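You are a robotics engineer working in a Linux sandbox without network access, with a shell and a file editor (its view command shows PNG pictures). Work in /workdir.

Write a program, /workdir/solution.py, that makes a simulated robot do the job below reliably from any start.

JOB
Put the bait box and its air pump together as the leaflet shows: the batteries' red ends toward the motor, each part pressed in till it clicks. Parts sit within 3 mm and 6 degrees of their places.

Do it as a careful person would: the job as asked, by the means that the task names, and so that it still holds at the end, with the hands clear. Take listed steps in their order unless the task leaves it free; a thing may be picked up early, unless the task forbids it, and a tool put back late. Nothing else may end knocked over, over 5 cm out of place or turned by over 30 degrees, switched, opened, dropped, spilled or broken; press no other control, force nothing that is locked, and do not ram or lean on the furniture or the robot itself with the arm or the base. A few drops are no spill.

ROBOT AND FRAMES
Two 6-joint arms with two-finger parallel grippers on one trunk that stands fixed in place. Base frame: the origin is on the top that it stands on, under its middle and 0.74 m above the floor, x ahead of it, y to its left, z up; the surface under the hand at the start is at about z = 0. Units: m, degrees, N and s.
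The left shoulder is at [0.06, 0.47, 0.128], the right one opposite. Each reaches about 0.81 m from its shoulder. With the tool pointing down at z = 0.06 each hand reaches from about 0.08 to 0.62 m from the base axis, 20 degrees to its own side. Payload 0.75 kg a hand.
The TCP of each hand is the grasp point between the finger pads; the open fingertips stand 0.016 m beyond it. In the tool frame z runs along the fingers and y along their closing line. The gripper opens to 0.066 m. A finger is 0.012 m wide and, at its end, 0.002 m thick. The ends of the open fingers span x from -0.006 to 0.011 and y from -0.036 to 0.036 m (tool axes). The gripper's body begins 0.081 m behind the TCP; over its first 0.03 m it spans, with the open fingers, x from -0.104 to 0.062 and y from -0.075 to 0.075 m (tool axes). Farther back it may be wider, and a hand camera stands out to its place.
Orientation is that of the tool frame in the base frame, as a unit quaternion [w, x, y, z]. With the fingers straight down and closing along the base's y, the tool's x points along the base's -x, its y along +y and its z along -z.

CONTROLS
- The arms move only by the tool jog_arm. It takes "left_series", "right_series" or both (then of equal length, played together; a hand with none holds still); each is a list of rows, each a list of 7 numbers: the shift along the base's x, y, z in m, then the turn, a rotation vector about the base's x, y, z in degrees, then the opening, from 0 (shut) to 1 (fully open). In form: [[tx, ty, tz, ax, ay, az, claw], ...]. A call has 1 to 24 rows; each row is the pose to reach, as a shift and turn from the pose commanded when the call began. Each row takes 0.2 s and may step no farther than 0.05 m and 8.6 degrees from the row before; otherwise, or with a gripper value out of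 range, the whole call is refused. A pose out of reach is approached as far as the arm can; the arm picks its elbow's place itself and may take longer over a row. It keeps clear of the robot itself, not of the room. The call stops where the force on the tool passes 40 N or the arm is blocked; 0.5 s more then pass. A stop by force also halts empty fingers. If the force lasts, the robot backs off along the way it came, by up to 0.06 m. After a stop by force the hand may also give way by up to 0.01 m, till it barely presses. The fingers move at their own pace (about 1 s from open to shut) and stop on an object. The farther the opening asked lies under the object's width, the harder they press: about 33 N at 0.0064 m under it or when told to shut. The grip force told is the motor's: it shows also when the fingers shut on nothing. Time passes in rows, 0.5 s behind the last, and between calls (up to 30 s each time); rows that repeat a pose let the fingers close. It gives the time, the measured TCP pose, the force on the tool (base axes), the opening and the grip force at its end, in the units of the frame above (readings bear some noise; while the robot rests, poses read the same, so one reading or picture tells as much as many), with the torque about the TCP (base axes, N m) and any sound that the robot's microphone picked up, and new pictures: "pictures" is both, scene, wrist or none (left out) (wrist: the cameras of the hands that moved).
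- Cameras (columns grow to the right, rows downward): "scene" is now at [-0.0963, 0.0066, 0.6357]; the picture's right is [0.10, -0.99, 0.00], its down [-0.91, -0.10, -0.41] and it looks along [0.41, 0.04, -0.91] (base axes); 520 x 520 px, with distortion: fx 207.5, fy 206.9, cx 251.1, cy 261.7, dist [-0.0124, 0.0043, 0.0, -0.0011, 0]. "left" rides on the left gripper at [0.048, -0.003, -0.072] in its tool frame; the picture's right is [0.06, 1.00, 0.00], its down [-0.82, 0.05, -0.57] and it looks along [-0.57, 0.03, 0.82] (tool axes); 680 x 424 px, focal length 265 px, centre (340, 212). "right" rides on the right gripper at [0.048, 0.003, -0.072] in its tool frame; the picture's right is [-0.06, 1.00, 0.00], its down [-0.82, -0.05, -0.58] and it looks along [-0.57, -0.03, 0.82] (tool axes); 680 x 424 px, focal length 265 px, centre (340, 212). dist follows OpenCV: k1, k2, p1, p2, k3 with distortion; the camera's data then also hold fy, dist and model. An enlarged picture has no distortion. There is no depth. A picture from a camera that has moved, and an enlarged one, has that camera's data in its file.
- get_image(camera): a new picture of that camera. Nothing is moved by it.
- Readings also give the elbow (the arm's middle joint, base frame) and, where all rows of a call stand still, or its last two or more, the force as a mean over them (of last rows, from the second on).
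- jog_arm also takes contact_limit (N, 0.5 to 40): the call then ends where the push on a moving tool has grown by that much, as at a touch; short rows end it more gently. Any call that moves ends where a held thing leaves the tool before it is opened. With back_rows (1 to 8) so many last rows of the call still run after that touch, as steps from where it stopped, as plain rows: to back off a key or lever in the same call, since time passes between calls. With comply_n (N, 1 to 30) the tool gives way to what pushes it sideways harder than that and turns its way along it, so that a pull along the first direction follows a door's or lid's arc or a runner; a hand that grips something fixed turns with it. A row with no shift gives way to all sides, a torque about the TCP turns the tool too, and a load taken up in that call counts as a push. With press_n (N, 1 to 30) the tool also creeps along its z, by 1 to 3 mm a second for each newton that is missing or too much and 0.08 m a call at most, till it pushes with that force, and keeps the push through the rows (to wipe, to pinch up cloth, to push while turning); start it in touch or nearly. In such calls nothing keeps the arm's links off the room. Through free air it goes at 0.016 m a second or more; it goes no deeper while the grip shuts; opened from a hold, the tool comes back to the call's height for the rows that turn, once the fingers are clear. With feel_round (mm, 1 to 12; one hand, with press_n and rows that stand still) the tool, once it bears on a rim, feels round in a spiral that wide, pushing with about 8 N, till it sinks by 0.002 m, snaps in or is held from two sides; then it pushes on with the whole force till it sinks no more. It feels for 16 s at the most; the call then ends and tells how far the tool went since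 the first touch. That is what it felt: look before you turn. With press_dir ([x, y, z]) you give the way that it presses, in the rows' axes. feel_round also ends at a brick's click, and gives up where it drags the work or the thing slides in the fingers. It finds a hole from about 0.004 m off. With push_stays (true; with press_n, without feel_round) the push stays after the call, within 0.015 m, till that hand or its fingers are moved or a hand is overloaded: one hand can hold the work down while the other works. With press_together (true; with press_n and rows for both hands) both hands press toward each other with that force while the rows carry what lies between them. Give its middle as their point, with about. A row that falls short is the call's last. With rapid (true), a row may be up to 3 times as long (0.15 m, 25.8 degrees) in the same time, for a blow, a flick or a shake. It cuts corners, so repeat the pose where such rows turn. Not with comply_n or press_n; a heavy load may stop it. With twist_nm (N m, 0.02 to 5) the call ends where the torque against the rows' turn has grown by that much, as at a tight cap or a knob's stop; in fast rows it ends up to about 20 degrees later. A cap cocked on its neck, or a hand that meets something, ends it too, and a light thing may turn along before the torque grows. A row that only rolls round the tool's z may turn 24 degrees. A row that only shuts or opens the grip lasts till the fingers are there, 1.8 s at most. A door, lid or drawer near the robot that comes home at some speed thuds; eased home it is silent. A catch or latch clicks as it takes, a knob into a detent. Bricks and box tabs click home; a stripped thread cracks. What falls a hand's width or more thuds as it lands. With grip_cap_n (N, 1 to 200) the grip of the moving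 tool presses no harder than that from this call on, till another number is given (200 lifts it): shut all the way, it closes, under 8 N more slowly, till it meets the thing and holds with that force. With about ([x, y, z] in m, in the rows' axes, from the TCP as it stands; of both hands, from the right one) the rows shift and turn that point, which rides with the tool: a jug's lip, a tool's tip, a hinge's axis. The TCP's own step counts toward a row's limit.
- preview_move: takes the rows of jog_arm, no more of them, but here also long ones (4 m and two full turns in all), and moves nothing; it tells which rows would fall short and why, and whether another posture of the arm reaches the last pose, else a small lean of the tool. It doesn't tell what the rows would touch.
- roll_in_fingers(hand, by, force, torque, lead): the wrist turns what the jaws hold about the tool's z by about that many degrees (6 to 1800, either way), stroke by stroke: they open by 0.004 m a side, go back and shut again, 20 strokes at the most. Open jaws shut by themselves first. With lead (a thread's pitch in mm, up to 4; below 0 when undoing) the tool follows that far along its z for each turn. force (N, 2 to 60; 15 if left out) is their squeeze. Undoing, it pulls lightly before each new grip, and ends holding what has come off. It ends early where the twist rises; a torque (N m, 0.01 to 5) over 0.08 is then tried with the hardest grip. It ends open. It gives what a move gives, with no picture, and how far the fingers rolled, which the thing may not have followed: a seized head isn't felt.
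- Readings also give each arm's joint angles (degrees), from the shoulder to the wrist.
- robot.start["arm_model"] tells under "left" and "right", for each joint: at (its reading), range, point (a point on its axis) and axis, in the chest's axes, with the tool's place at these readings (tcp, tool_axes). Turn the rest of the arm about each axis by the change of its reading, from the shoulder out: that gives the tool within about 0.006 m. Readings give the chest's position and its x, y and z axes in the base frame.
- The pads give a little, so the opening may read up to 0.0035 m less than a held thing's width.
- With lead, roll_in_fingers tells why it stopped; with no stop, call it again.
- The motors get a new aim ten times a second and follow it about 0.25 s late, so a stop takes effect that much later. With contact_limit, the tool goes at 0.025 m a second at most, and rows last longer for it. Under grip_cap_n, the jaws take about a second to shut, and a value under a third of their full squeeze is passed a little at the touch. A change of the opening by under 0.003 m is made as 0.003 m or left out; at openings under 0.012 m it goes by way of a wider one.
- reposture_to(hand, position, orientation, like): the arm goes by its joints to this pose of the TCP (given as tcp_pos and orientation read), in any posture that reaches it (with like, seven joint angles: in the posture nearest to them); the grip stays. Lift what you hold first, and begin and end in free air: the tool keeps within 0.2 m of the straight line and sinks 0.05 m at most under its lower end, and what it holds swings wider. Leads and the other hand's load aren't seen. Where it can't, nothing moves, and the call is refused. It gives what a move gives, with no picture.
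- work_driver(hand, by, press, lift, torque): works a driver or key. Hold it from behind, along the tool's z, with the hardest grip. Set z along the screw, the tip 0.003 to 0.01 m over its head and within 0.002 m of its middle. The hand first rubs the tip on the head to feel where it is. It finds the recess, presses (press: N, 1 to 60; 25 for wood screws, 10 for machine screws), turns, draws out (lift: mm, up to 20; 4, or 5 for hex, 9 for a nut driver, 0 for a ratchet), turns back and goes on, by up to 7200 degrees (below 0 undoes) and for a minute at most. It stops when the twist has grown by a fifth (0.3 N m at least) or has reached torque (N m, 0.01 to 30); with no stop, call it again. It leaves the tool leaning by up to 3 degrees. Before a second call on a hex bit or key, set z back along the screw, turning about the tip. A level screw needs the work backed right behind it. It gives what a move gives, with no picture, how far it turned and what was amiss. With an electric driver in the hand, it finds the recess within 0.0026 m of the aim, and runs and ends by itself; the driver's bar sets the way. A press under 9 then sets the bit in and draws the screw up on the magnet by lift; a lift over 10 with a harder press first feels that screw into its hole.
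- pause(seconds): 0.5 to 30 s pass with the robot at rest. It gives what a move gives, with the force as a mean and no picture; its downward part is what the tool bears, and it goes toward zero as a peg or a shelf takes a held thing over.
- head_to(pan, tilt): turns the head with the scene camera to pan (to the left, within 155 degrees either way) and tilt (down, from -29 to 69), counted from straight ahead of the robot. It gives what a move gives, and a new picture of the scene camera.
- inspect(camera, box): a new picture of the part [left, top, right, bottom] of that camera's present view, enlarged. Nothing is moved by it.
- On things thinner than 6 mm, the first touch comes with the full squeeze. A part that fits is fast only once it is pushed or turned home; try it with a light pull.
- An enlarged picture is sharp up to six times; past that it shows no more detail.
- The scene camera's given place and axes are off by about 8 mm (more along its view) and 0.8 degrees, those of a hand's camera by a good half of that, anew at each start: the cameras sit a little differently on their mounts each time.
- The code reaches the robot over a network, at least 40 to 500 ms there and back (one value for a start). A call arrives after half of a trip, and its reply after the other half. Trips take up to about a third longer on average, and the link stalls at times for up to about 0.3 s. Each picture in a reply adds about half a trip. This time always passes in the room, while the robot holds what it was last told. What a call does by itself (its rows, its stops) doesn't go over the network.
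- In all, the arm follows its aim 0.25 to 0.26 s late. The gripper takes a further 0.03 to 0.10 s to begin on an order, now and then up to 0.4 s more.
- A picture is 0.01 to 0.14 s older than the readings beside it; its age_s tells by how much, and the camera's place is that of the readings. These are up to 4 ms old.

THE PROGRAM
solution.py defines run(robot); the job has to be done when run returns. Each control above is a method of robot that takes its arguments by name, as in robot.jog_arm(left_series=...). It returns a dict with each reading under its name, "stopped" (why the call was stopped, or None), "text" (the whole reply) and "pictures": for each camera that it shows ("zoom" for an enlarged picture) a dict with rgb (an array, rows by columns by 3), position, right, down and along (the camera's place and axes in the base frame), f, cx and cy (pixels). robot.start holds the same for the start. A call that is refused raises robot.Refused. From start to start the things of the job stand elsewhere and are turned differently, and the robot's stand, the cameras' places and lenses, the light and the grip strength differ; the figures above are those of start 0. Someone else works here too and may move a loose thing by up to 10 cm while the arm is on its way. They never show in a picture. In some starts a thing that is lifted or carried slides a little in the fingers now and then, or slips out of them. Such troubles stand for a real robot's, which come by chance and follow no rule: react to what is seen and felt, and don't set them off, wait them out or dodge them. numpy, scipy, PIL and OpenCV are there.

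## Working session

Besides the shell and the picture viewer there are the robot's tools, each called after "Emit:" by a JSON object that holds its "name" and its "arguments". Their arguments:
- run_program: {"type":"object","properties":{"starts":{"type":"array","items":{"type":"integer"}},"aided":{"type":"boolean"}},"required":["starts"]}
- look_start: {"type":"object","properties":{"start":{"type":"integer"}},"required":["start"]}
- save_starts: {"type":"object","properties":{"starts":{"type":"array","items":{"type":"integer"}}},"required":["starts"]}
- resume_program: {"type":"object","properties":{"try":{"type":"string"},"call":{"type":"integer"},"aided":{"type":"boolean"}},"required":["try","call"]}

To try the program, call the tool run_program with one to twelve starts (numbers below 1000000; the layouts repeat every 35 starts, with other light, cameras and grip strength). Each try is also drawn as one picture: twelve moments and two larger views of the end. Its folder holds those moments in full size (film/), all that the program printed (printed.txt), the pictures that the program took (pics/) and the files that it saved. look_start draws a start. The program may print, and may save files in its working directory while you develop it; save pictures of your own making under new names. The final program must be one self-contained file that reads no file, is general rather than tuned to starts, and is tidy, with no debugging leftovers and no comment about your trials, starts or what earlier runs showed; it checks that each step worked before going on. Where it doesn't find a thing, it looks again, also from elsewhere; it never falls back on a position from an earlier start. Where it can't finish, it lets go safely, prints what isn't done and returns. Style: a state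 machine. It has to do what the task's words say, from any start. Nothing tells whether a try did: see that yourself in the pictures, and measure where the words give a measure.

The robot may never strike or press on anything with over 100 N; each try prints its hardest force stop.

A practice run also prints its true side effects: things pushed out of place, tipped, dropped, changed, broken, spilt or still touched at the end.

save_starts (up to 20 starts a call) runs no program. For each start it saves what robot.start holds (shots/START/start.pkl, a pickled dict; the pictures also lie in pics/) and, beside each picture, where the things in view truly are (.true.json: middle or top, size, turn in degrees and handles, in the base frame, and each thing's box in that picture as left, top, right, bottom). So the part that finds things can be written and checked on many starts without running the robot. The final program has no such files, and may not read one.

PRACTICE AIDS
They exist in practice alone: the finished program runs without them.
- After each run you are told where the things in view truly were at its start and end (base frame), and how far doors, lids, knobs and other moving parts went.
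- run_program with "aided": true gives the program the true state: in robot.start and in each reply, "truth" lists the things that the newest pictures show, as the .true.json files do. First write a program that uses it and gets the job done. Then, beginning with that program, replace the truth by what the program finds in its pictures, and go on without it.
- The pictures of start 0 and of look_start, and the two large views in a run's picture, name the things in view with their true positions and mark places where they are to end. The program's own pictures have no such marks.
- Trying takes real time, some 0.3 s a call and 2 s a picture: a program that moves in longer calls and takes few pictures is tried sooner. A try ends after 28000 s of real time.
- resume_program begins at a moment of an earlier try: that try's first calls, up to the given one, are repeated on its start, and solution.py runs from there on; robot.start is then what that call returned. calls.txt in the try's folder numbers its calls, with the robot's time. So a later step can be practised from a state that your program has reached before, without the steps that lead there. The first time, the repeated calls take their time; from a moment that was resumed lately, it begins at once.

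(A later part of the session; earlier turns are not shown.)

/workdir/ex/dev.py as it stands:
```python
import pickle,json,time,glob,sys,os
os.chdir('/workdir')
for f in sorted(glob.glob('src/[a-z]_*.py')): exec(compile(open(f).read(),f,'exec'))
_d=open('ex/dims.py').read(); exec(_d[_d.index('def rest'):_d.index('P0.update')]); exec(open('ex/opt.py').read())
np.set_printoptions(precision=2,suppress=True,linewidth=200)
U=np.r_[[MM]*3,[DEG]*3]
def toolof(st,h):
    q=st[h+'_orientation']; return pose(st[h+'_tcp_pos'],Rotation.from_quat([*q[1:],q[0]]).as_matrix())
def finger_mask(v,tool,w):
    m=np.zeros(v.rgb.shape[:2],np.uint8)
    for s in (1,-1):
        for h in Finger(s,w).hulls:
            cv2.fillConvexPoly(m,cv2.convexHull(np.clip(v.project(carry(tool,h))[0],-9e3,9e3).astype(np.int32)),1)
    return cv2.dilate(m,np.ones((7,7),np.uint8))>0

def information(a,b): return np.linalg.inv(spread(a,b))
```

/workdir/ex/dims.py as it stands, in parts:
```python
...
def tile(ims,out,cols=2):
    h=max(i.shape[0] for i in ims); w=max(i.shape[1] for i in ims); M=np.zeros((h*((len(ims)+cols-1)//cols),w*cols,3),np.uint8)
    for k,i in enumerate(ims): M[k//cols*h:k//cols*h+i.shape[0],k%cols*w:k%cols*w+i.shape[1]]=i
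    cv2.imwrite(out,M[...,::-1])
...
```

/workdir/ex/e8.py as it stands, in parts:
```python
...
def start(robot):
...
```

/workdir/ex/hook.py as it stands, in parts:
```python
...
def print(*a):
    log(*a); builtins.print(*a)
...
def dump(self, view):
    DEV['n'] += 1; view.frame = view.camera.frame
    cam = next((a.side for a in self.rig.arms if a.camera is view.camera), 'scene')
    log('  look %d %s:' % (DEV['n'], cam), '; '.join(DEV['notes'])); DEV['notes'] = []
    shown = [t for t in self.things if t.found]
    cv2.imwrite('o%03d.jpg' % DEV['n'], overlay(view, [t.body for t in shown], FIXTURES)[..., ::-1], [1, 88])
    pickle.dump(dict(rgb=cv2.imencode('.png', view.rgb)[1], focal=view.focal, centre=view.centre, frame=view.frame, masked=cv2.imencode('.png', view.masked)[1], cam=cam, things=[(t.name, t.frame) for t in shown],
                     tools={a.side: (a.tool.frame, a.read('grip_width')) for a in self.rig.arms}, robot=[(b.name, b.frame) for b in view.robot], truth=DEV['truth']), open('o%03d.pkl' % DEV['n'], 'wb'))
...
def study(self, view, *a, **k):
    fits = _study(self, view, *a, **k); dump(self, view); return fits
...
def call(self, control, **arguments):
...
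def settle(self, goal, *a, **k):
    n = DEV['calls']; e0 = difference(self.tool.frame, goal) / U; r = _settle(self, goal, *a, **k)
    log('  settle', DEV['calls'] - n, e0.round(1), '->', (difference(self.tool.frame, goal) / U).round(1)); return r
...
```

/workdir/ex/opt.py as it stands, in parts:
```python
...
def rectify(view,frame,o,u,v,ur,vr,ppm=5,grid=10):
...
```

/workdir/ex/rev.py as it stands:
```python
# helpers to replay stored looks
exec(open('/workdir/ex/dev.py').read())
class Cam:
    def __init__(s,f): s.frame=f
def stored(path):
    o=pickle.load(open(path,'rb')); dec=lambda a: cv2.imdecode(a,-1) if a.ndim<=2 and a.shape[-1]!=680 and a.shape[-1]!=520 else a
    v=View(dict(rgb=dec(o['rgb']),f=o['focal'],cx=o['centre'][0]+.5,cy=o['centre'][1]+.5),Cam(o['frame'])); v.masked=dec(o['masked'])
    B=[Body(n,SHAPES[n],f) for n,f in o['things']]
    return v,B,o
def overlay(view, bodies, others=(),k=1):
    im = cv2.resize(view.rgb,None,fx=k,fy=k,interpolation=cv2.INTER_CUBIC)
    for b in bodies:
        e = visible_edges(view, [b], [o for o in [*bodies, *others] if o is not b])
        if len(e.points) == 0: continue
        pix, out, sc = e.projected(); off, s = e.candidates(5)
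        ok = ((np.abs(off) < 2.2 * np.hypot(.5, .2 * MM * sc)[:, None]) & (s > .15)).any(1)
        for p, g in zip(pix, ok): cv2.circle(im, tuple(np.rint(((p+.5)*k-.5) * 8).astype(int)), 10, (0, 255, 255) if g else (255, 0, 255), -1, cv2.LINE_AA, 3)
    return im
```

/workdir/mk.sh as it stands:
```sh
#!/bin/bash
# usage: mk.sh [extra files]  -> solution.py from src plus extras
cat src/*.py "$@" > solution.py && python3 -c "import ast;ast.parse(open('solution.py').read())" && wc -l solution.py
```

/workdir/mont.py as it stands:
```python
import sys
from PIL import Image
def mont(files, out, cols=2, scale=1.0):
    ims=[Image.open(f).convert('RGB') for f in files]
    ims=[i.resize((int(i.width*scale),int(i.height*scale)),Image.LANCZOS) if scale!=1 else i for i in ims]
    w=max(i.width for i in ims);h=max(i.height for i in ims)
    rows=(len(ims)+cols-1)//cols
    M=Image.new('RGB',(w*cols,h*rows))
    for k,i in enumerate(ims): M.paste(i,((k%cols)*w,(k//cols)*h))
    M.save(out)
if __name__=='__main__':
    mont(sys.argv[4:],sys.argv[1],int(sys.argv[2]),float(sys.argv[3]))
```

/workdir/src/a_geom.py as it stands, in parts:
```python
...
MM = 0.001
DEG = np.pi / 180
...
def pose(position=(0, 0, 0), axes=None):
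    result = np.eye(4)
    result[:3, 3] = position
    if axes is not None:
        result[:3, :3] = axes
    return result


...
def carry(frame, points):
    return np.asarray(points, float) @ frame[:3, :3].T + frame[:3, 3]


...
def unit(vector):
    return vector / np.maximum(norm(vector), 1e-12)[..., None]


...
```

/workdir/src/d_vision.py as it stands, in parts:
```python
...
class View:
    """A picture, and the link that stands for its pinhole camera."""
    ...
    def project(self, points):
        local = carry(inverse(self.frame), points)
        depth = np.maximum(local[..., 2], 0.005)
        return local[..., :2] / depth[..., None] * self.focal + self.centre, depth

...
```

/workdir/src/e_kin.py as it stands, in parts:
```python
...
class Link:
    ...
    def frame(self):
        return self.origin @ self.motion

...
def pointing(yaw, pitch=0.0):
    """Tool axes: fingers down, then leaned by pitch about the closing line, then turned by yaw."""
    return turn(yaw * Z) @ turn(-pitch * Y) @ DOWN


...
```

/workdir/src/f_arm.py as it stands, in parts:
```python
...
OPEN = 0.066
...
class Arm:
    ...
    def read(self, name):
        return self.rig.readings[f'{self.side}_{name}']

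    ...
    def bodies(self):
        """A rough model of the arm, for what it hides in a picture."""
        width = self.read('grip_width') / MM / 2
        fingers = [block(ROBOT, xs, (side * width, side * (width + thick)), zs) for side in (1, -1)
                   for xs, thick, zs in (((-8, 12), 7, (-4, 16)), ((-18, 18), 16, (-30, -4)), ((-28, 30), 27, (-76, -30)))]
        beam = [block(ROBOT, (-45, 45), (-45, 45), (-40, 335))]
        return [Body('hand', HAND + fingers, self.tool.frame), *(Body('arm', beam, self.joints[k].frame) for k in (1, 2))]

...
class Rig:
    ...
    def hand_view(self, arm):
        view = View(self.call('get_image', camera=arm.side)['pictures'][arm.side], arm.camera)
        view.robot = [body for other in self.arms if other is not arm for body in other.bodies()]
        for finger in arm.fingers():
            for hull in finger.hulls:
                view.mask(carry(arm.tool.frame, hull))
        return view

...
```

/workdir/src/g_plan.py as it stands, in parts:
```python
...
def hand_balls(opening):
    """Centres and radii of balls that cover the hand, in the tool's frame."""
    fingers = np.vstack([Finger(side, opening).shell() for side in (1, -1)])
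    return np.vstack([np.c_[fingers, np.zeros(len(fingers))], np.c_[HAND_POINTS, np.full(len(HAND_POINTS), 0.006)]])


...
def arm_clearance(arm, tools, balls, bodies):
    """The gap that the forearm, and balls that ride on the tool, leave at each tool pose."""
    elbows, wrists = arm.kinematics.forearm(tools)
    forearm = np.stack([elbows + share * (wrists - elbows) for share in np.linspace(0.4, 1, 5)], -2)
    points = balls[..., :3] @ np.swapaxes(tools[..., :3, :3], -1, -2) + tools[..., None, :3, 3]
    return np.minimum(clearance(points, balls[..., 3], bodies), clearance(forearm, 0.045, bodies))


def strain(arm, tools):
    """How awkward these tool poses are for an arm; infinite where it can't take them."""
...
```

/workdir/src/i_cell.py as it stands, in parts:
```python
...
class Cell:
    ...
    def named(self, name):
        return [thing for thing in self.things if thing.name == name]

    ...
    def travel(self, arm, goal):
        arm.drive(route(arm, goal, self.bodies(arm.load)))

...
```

View /workdir/v/a.png

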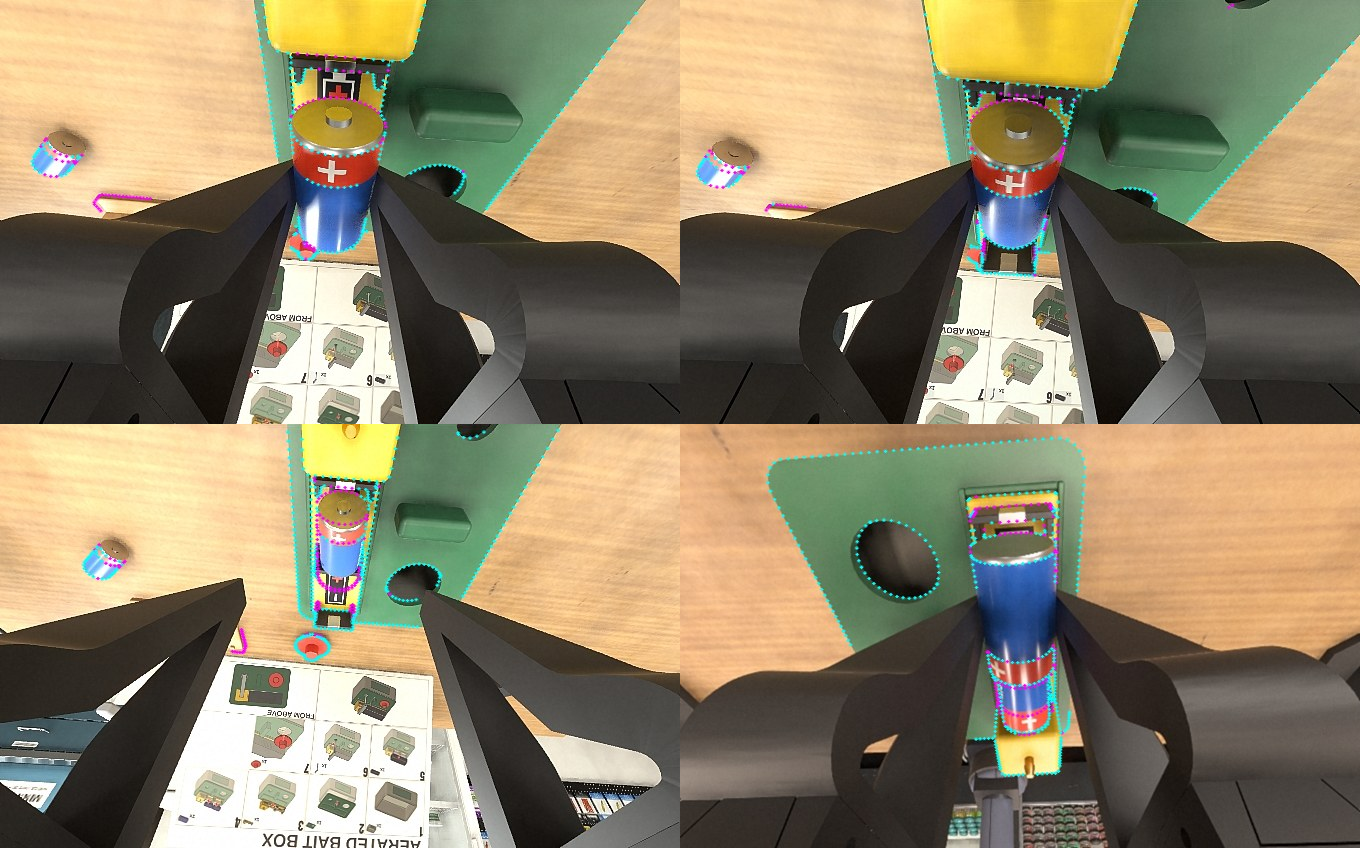

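```bash
cd /workdir && ls runs/004_start0 runs/005_start0 runs/006_start0 runs/007_start0 | tr '\n' ' '; cat ex/opt.py | head -60; cat ex/dims.py | head -60
```

```text
runs/004_start0: calls.txt film film.png lid0.pkl lid0.png lid1.pkl lid1.png lid2.pkl lid2.png lidz0.pkl lidz0.png lidz1.pkl lidz1.png lidz2.pkl lidz2.png pics printed.txt pump0.pkl pump0.png pump1.pkl pump1.png pump2.pkl pump2.png pump3.pkl pump3.png pump4.pkl pump4.png pump5.pkl pump5.png pump6.pkl pump6.png pumpz0.pkl pumpz0.png pumpz1.pkl pumpz1.png pumpz2.pkl pumpz2.png pumpz3.pkl pumpz3.png pumpz4.pkl pumpz4.png pumpz5.pkl pumpz5.png pumpz6.pkl pumpz6.png solution.py  runs/005_start0: bat0.pkl bat0.png bat0z.pkl bat0z.png box0.pkl box0.png box0z.pkl box0z.png box1.pkl box1.png box1z.pkl box1z.png calls.txt cov0.pkl cov0.png cov0z.pkl cov0z.png cov1.pkl cov1.png cov1z.pkl cov1z.png film film.png gr0.pkl gr0.png gr1.pkl gr1.png lid3.pkl lid3.png lid3z.pkl lid3z.png lid4.pkl lid4.png lid4z.pkl lid4z.png pics pipe0.pkl pipe0.png pipe0z.pkl pipe0z.png pipe1.pkl pipe1.png pipe1z.pkl pipe1z.png pipe2.pkl pipe2.png pipe2z.pkl pipe2z.png pipe3.pkl pipe3.png pipe3z.pkl pipe3z.png plug0.pkl plug0.png plug0z.pkl plug0z.png printed.txt solution.py  runs/006_start0: calls.txt film film.png fl0.pkl fl0.png fl1.pkl fl1.png fl2.pkl fl2.png fl3.pkl fl3.png fl4.pkl fl4.png flz0.pkl flz0.png flz1.pkl flz1.png flz2.pkl flz2.png flz3.pkl flz3.png flz4.pkl flz4.png g0.pkl g0.png g0z.pkl g0z.png g1z.pkl g1z.png g2z.pkl g2z.png g3z.pkl g3z.png pics printed.txt solution.py  runs/007_start0: calls.txt film film.png left00.pkl left00.png left01.pkl left01.png left02.pkl left02.png left03.pkl left03.png left04.pkl left04.png left05.pkl left05.png left06.pkl left06.png left07.pkl left07.png left07_0.pkl left07_0.png left07_1.pkl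 left07_1.png left07_2.pkl left07_2.png left07_3.pkl left07_3.png left07_4.pkl left07_4.png left07_5.pkl left07_5.png left07_6.pkl left07_6.png left07_7.pkl left07_7.png left08.pkl left08.png left09.pkl left09.png left10.pkl left10.png left11.pkl left11.png left12.pkl left12.png left13.pkl left13.png left14.pkl left14.png left15.pkl left15.png left15_0.pkl left15_0.png left15_1.pkl left15_1.png left15_2.pkl left15_2.png left15_3.pkl left15_3.png left15_4.pkl left15_4.png left15_5.pkl left15_5.png left15_6.pkl left15_6.png left15_7.pkl left15_7.png left16.pkl left16.png left17.pkl left17.png left18.pkl left18.png left19.pkl left19.png left20.pkl left20.png left21.pkl left21.png leftf.pkl leftf.png pics printed.txt right00.pkl right00.png right01.pkl right01.png right02.pkl right02.png right03.pkl right03.png right04.pkl right04.png right05.pkl right05.png right06.pkl right06.png right07.pkl right07.png right07_0.pkl right07_0.png right07_1.pkl right07_1.png right07_2.pkl right07_2.png right07_3.pkl right07_3.png right07_4.pkl right07_4.png right07_5.pkl right07_5.png right07_6.pkl right07_6.png right07_7.pkl right07_7.png right08.pkl right08.png right09.pkl right09.png right10.pkl right10.png right11.pkl right11.png right12.pkl right12.png right13.pkl right13.png right14.pkl right14.png right15.pkl right15.png right15_0.pkl right15_0.png right15_1.pkl right15_1.png right15_2.pkl right15_2.png right15_3.pkl right15_3.png right15_4.pkl right15_4.png right15_5.pkl right15_5.png right15_6.pkl right15_6.png right15_7.pkl right15_7.png right16.pkl right16.png right17.pkl right17.png right18.pkl right18.png right19.pkl right19.png right20.pkl right20.png right21.pkl right21.png rightf.pkl rightf.png solution.py from scipy.spatial import cKDTree
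def rectify(view,frame,o,u,v,ur,vr,ppm=5,grid=10):
    U,V=np.meshgrid(np.arange(ur[0],ur[1],1/ppm),np.arange(vr[1],vr[0],-1/ppm))
    pts=(np.array(o,float)+U[...,None]*u+V[...,None]*v)*MM
    pix,_=view.project(carry(frame,pts)); im=cv2.remap(view.rgb,pix.astype(np.float32),None,cv2.INTER_CUBIC)
    g=im.copy()
    for a in range(int(np.ceil(ur[0]/grid))*grid,int(ur[1]),grid):
        x=int(round((a-ur[0])*ppm)); cv2.line(g,(x,0),(x,9999),(255,255,255)); cv2.putText(im,str(a),(x+1,12),0,.35,(255,255,255)); cv2.putText(g,str(a),(x+1,12),0,.35,(255,255,255))
    for a in range(int(np.ceil(vr[0]/grid))*grid,int(vr[1]),grid):
        y=int(round((vr[1]-a)*ppm)); cv2.line(g,(0,y),(9999,y),(255,255,255)); cv2.putText(im,str(a),(1,y-2),0,.35,(255,255,255)); cv2.putText(g,str(a),(1,y-2),0,.35,(255,255,255))
    return cv2.addWeighted(im,.65,g,.35,0)
def dense(solids,frame,view,step):
    eye=carry(inverse(frame),view.eye); P=[];N=[];I=[];k=0
    for s in solids:
        if not s.traced: continue
        for pc in (s,*s.holes):
            p,n=pc.outline(eye,step,pc is not s); P.append(p);N.append(n);I.append(np.full(len(p),k));k+=1
    return carry(frame,np.vstack(P)),np.vstack(N)@frame[:3,:3].T,np.concatenate(I)
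def optimise(P,names,obs,iters=((14,6),(10,4),(8,3),(6,2),(5,1.5),(4,1),(4,1)),sd=3.0,shapes=None):
    """obs: list of [view, shape name, frame, prior info, prior frame]"""
    P=dict(P); P00=dict(P); n=len(names); shapes=shapes or globals()['shapes']
    for reach,width in iters:
        S=shapes(P); Sp=[shapes({**P,k:P[k]+.2}) for k in names]
        H=np.zeros((n+6*len(obs),)*2); g=np.zeros(len(H))
        for i,o in enumerate(obs):
            view,nm,F=o[:3]; oth=o[5] if len(o)>5 else []
            e=visible_edges(view,[Body(nm,S[nm],F)],oth)
            idx=np.r_[np.arange(n),n+6*i+np.arange(6)]
            H[np.ix_(idx[n:],idx[n:])]+=o[3]; g[idx[n:]]-=o[3]@difference(F,o[4])
            if len(e.points)<4: continue
            pix,out,sc=e.projected(); off,s=e.candidates(reach); J=np.zeros((len(pix),n))
            p0,n0,i0=dense(S[nm],F,view,e.length); ids=i0[cKDTree(p0).query(e.points)[1]]
            def sdist(sol):
                p,nn,ii=dense(sol,F,view,.4*MM); j=cKDTree(np.c_[p,nn*.003,ii]).query(np.c_[e.points,e.normals*.003,ids])[1]
                return ((p[j]-e.points)*(nn[j]+e.normals)/2).sum(1)
            d0=sdist(S[nm])
            for k in range(n):
                if any(not np.array_equal(a.planes[1],b.planes[1]) or any(not np.array_equal(c.planes[1],d.planes[1]) for c,d in zip(a.holes,b.holes)) for a,b in zip(S[nm],Sp[k][nm])):
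                    J[:,k]=np.clip((sdist(Sp[k][nm])-d0)/(.2*MM),-1.5,1.5)*MM*sc
            J=np.c_[J,e.slopes(F[:3,3])]; noise=np.hypot(.5,.2*MM*sc)
            lk=s*np.exp(-.5*(off/(1.3*width*noise[:,None]))**2); lk/=lk.sum(1,keepdims=True)+.1
            w=e.length/.006/noise**2
            H[np.ix_(idx,idx)]+=J.T@(J*(lk.sum(1)*w)[:,None]); g[idx]+=J.T@((lk*off).sum(1)*w)
        H[:n,:n]+=np.eye(n)/sd**2; g[:n]-=np.array([P[k]-P00[k] for k in names])/sd**2
        d=np.linalg.solve(H,g)
        for k,x in zip(names,d): P[k]+=x
        for i,o in enumerate(obs): o[2]=nudged(o[2],d[n+6*i:n+6*i+6])
    C=np.sqrt(np.diag(np.linalg.inv(H)))
    print(', '.join(f'{k}={P[k]:.2f}({c:.2f})' for k,c in zip(names,C)))
    return P
P0=dict(lx=202,ly=142,lc=14,lz0=8,lz1=14,bhx=-58,bhy=-30,bhd=44,shx=60,shy=-32,shd=20,hx=12,hy0=-48,hy1=-8,hz=38,hb=3,
  bx=200,by=140,bc=15,bz0=78,bz1=85,bb=2,wx=194,wy=134,wc=12,wb=4,
  px=164,py=40,pz=10,pb=1.5,mx0=42,mx1=80,my=36,mz=43,mb=3,nx=61,
  cx0=-78,cx1=-21,cx2=36,cw=3,cy=33,cz=38,cs=9,csz=30,
  bd=26,b0=-24.3,b1=12.5,b2=23.5,
  vx=120,vy=40,vz=33,vb=0.8,
  gd=54,g0=8,g1=11.5,gk=20,g2=29,gs=42,
  iw=12,iy0=-6,iy1=73,iz0=128,iz1=140,ib=2.5,td=6,sy=66,sd=14,sz=114)
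def shapes(P):
    globals().update(P)
    S={}
    S['lid']=[block(GREEN,(-lx/2,lx/2),(-ly/2,ly/2),(lz0,lz1),corner=lc,holes=(post(GREEN,bhx,bhy,(lz0-.01,lz1+.01),bhd),post(GREEN,shx,shy,(lz0-.01,lz1+.01),shd))),
        block(GREEN,(-hx/2,hx/2),(hy0,hy1),(lz1-3,hz),bevel=hb)]
    S['box']=[block(PALE,(-bx/2,bx/2),(-by/2,by/2),(bz0,bz1),corner=bc,bevel=bb),block(PALE,(-wx/2,wx/2),(-wy/2,wy/2),(0,bz1-2),corner=wc,bevel=wb)]
    S['pump']=[block(YELLOW,(-px/2,px/2),(-py/2,py/2),(0,pz),bevel=pb),block(YELLOW,(mx0,mx1),(-my/2,my/2),(pz,mz),bevel=mb),post(OTHER,nx,0,(mz,55),6,traced=False)]
    for c,(lo,hi) in ((cx0,(0,cs)),(cx1,(-cs,cs)),(cx2,(-cs,0))):
        S['pump']+=[block(DARK,(c-cw/2,c+cw/2),(-cy/2,cy/2),(pz,cz))]+[block(DARK,(c+lo,c+hi),(s*(cy/2-3),s*cy/2),(pz,csz)) for s in (1,-1)]
    S['battery']=[roller(BLUE,(b0,b1),bd),roller(RED,(b1,b2),bd)]
    S['cover']=[block(DARK,(-vx/2,vx/2),(-vy/2,vy/2),(0,vz),bevel=vb)]
    S['plug']=[post(RED,0,0,(g0,g1),gd,bevel=.6),post(RED,0,0,(g1,g2),gk,bevel=.6),post(RED,0,0,(0,g0),gs,bevel=.6)]
    S['pipe']=[block(PALE,(-iw/2,iw/2),(iy0,iy1),(iz0,iz1),bevel=ib),post(PALE,0,0,(50,iz0),td),post(PALE,0,sy,(sz,iz0),sd)]
    return S
def rest(name,t):
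    c=np.array(t['centre']); R=turn(t['yaw']*DEG*Z)
    if name=='pump': R=R@turn(90*DEG*X); return pose(c-R@[0,0,0.0275],R)
    if name=='battery': return pose(c,R)
    if name=='pipe': R=R@turn(-3*DEG*X); return pose(c-R@[0,0.0325,0.07],R)
    return pose(c*[1,1,0],R)
NAMES={'bait box':'box','bait box lid':'lid','air pump':'pump','battery':'battery','battery cover':'cover','air pipe':'pipe','hatch plug':'plug'}
def overlay(view,bodies,others=(),scale=1):
    im=cv2.resize(view.rgb,None,fx=scale,fy=scale,interpolation=cv2.INTER_CUBIC) if scale!=1 else view.rgb.copy()
    e=visible_edges(view,bodies,others)
    if len(e.points)==0: return im
    pix,out,sc=e.projected(); off,s=e.candidates(5)
    ok=((np.abs(off)<2.2*np.hypot(.5,.2*MM*sc)[:,None])&(s>.15)).any(1)
    for p,k in zip(pix,ok): cv2.circle(im,tuple(np.rint(((p+.5)*scale-.5)*8).astype(int)),9,(0,255,255) if k else (255,0,255),-1,cv2.LINE_AA,3)
    return im
def tile(ims,out,cols=2):
    h=max(i.shape[0] for i in ims); w=max(i.shape[1] for i in ims); M=np.zeros((h*((len(ims)+cols-1)//cols),w*cols,3),np.uint8)
    for k,i in enumerate(ims): M[k//cols*h:k//cols*h+i.shape[0],k%cols*w:k%cols*w+i.shape[1]]=i
    cv2.imwrite(out,M[...,::-1])
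P0.update(bhx=-52,bhy=-26,bhd=44,shx=61,shy=-28,shd=22,hx0=4,hx1=16,hy0=-40,hy1=2,cx0=-76,cx1=-20.5,cx2=34.5,cw=3,cy=33,cz=29.5,cs=9.5,csz=23.5,mx0=41,mx1=81,mz=43,sy=66)
_old=shapes
def shapes(P):
    S=_old(P)
    S['lid'][1]=block(GREEN,(hx0,hx1),(hy0,hy1),(lz1-3,hz),bevel=hb)
    return S
P0.update(lc=13,lz0=7,bhd=45,shd=23,hx0=4,hx1=16,pb=2,mx0=40,mx1=82,my=40,mz=44,mb=4,cx0=-77.3,cx1=-22,cx2=33.3,cw=2.5,cy=32,cz=30,cs=9.4,csz=24,bb=3,bc=14)
_old2=shapes
def shapes(P):
    S=_old2(P)
    S['box']=[block(PALE,(-bx/2,bx/2),(-by/2,by/2),(0,bz1),corner=bc,bevel=bb)]
    return S
```

```bash
cd /workdir && python3 mont.py v/a.png 2 1.0 runs/004_start0/pumpz2.png runs/004_start0/pumpz4.png runs/004_start0/pumpz6.png runs/005_start0/bat0z.png runs/005_start0/pipe0z.png runs/005_start0/pipe2z.png
```

```text
(no output)
```

View /workdir/v/a.png

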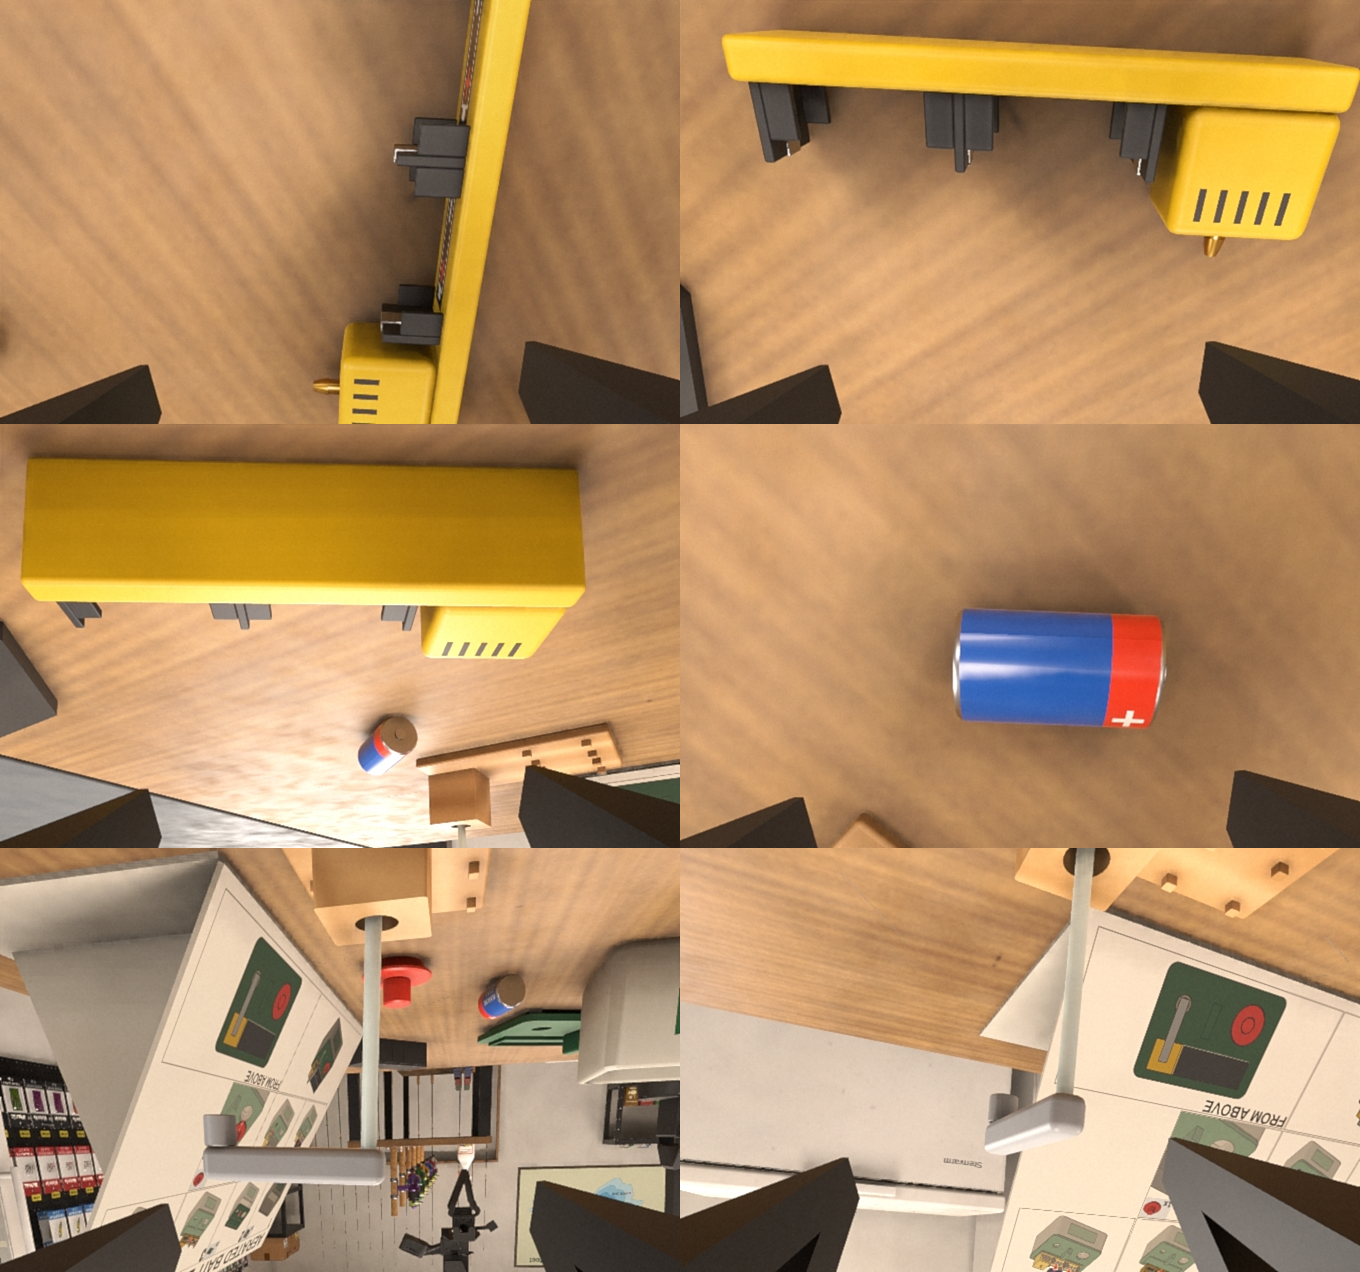

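```bash
cd /workdir && cat > ex/e10.py <<'EOF'

def shoot(cell, arm, thing, target, way, dist, tag, zoom=4):
    """camera at dist from the target (thing frame, mm), looking along way (thing frame)"""
    T = carry(thing.frame, np.array(target) * MM); W = thing.frame[:3, :3] @ unit(np.array(way, float)); best = (np.inf, None)
    cam = arm.camera.place[:3, 3]
    for yaw in range(0, 360, 10):
        for pitch in range(-60, 61, 5):
            R = pointing(yaw * DEG, pitch * DEG); F = pose(T - W * dist - R @ cam, R)
            v = (F @ arm.camera.place)[:3, :3].T @ W
            if v[2] < 0.3 or abs(v[0] / v[2]) > 0.7 or not -0.6 < v[1] / v[2] < -0.1: continue
            c = strain(arm, F[None])[0]
            if np.isfinite(c) and arm_clearance(arm, F[None], hand_balls(OPEN), cell.bodies())[0] > 0.012 and c < best[0]: best = (c, F)
    if best[1] is None: print('no pose', tag); return
    cell.travel(arm, best[1]); arm.settle(best[1], sideways=2 * MM, angle=1 * DEG); v = cell.rig.hand_view(arm); cell.study(v); v.frame = arm.camera.frame
    p = v.project(T[None])[0][0]; h = np.array([340, 212]) / zoom; c = np.clip(p, h, np.array([680, 424]) - h)
    z = View(cell.rig.call('inspect', camera=arm.side, box=[int(x) for x in np.r_[c - h, c + h]])['pictures']['zoom'], arm.camera)
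    cv2.imwrite(tag + '.png', z.rgb[..., ::-1])
    pickle.dump(dict(rgb=cv2.imencode('.png', z.rgb)[1], focal=z.focal, centre=z.centre, frame=arm.camera.frame, masked=cv2.imencode('.png', z.masked)[1], things=[(t.name, t.frame) for t in cell.things if t.found]), open(tag + '.pkl', 'wb'))
def run(robot):
    cell = start(robot); arm = cell.rig.arms[1]; pump = cell.things[2]; pipe = cell.named('pipe')[0]
    for k, x in enumerate((-76, -22, 32, 61)): shoot(cell, arm, pump, (x, 0, 28 if k < 3 else 50), (0, -1, 0), 0.135, 'w%d' % k, 6)
    shoot(cell, arm, pump, (5, 0, 20), (0, -1, -0.8), 0.13, 'w4', 3); shoot(cell, arm, pump, (-50, 0, 20), (0, -1, -0.8), 0.13, 'w5', 3)
    shoot(cell, arm, pump, (30, 0, 24), (0.8, -1, -0.8), 0.13, 'w6', 6)
    for k, b in enumerate(cell.named('battery')):
        shoot(cell, arm, b, (24, 0, 0), (0, 0, -1), 0.13, 'b%d' % k, 6); shoot(cell, arm, b, (-24, 0, 0), (0, 0, -1), 0.13, 'c%d' % k, 6); shoot(cell, arm, b, (0, 0, 0), (0, 0, -1), 0.13, 'd%d' % k, 3)
    for k, way in enumerate([(1, 0, -0.1), (-1, 0, -0.1), (0, 0, -1), (1, 0, -1), (-1, 0, -1), (0, 1, -0.5), (0, -1, -0.5)]): shoot(cell, arm, pipe, (0, 33, 125), way, 0.15, 'p%d' % k, 2.5)
EOF
./mk.sh ex/hook.py ex/e8.py ex/e10.py
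```

```text
1354 solution.py
```

Emit:
{"name": "run_program", "arguments": {"starts": [10], "aided": true}}

```text
start 10: the program ran to its end; ended at 195 s after 95 calls; force stops 0; side effects: none; picture: runs/014_start10/film.png
truly, at the start (base frame, m): bait box middle [0.175, -0.002, 0.043], turned -86.0 degrees; bait box lid middle [0.396, 0.105, 0.019], turned 78.0 degrees; air pump middle [0.123, -0.225, 0.02], turned 54.0 degrees; battery middle [0.373, -0.325, 0.013], turned -98.0 degrees; battery middle [0.404, -0.242, 0.013], turned 159.0 degrees; battery cover middle [0.513, 0.267, 0.017], turned 175.0 degrees; air pipe middle [0.468, -0.168, 0.077], turned -80.0 degrees; hatch plug middle [0.401, 0.404, 0.015], turned 164.0 degrees; parts stand middle [0.424, -0.125, 0.025], turned -80.0 degrees; bait box leaflet middle [0.636, 0.003, 0.133], turned -87.0 degrees
truly, at the end (base frame, m): bait box middle [0.175, -0.002, 0.043], turned -86.0 degrees; bait box lid middle [0.396, 0.105, 0.019], turned 78.0 degrees; air pump middle [0.123, -0.225, 0.02], turned 54.0 degrees; battery middle [0.373, -0.325, 0.013], turned -98.0 degrees; battery middle [0.404, -0.242, 0.013], turned 159.0 degrees; battery cover middle [0.513, 0.267, 0.017], turned 175.0 degrees; air pipe middle [0.468, -0.168, 0.077], turned -80.0 degrees; hatch plug middle [0.401, 0.404, 0.015], turned 164.0 degrees; parts stand middle [0.424, -0.125, 0.025], turned -80.0 degrees; bait box leaflet middle [0.636, 0.003, 0.133], turned -87.0 degrees
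no pose p0
no pose p3
no pose p6
```

```bash
cd /workdir && cat > ex/t13.py <<'EOF'
exec(open('/workdir/ex/rev.py').read())
R='runs/014_start10/'
def rect(tag,name,o,u,v,ur,vr,ppm,grid,k=0):
    view,B,_=stored(R+tag+'.pkl'); b=[x for x in B if x.name==name][k]
    return rectify(view,b.frame,o,u,v,ur,vr,ppm,grid)
ims=[rect('w0','pump',(0,5,0),X,Z,(-86,-62),(14,38),16,2),rect('w1','pump',(0,5,0),X,Z,(-34,-10),(14,38),16,2),rect('w2','pump',(0,5,0),X,Z,(20,44),(14,38),16,2),
     rect('w3','pump',(0,0,0),X,Z,(49,73),(36,60),16,2),rect('b0','battery',(0,0,0),X,Y,(12,36),(-8,16),16,2),rect('c0','battery',(0,0,0),X,Y,(-36,-12),(-8,16),16,2)]
tile(ims,'v/a.png',3)
ims=[rect('p1','pipe',(0,0,0),Y,Z,(-20,90),(100,150),8,5),rect('p2','pipe',(0,0,137),Y,X,(-20,90),(-15,15),8,5)]
tile(ims,'v/b.png',1)
EOF
python3 ex/t13.py
```

```text
(no output)
```

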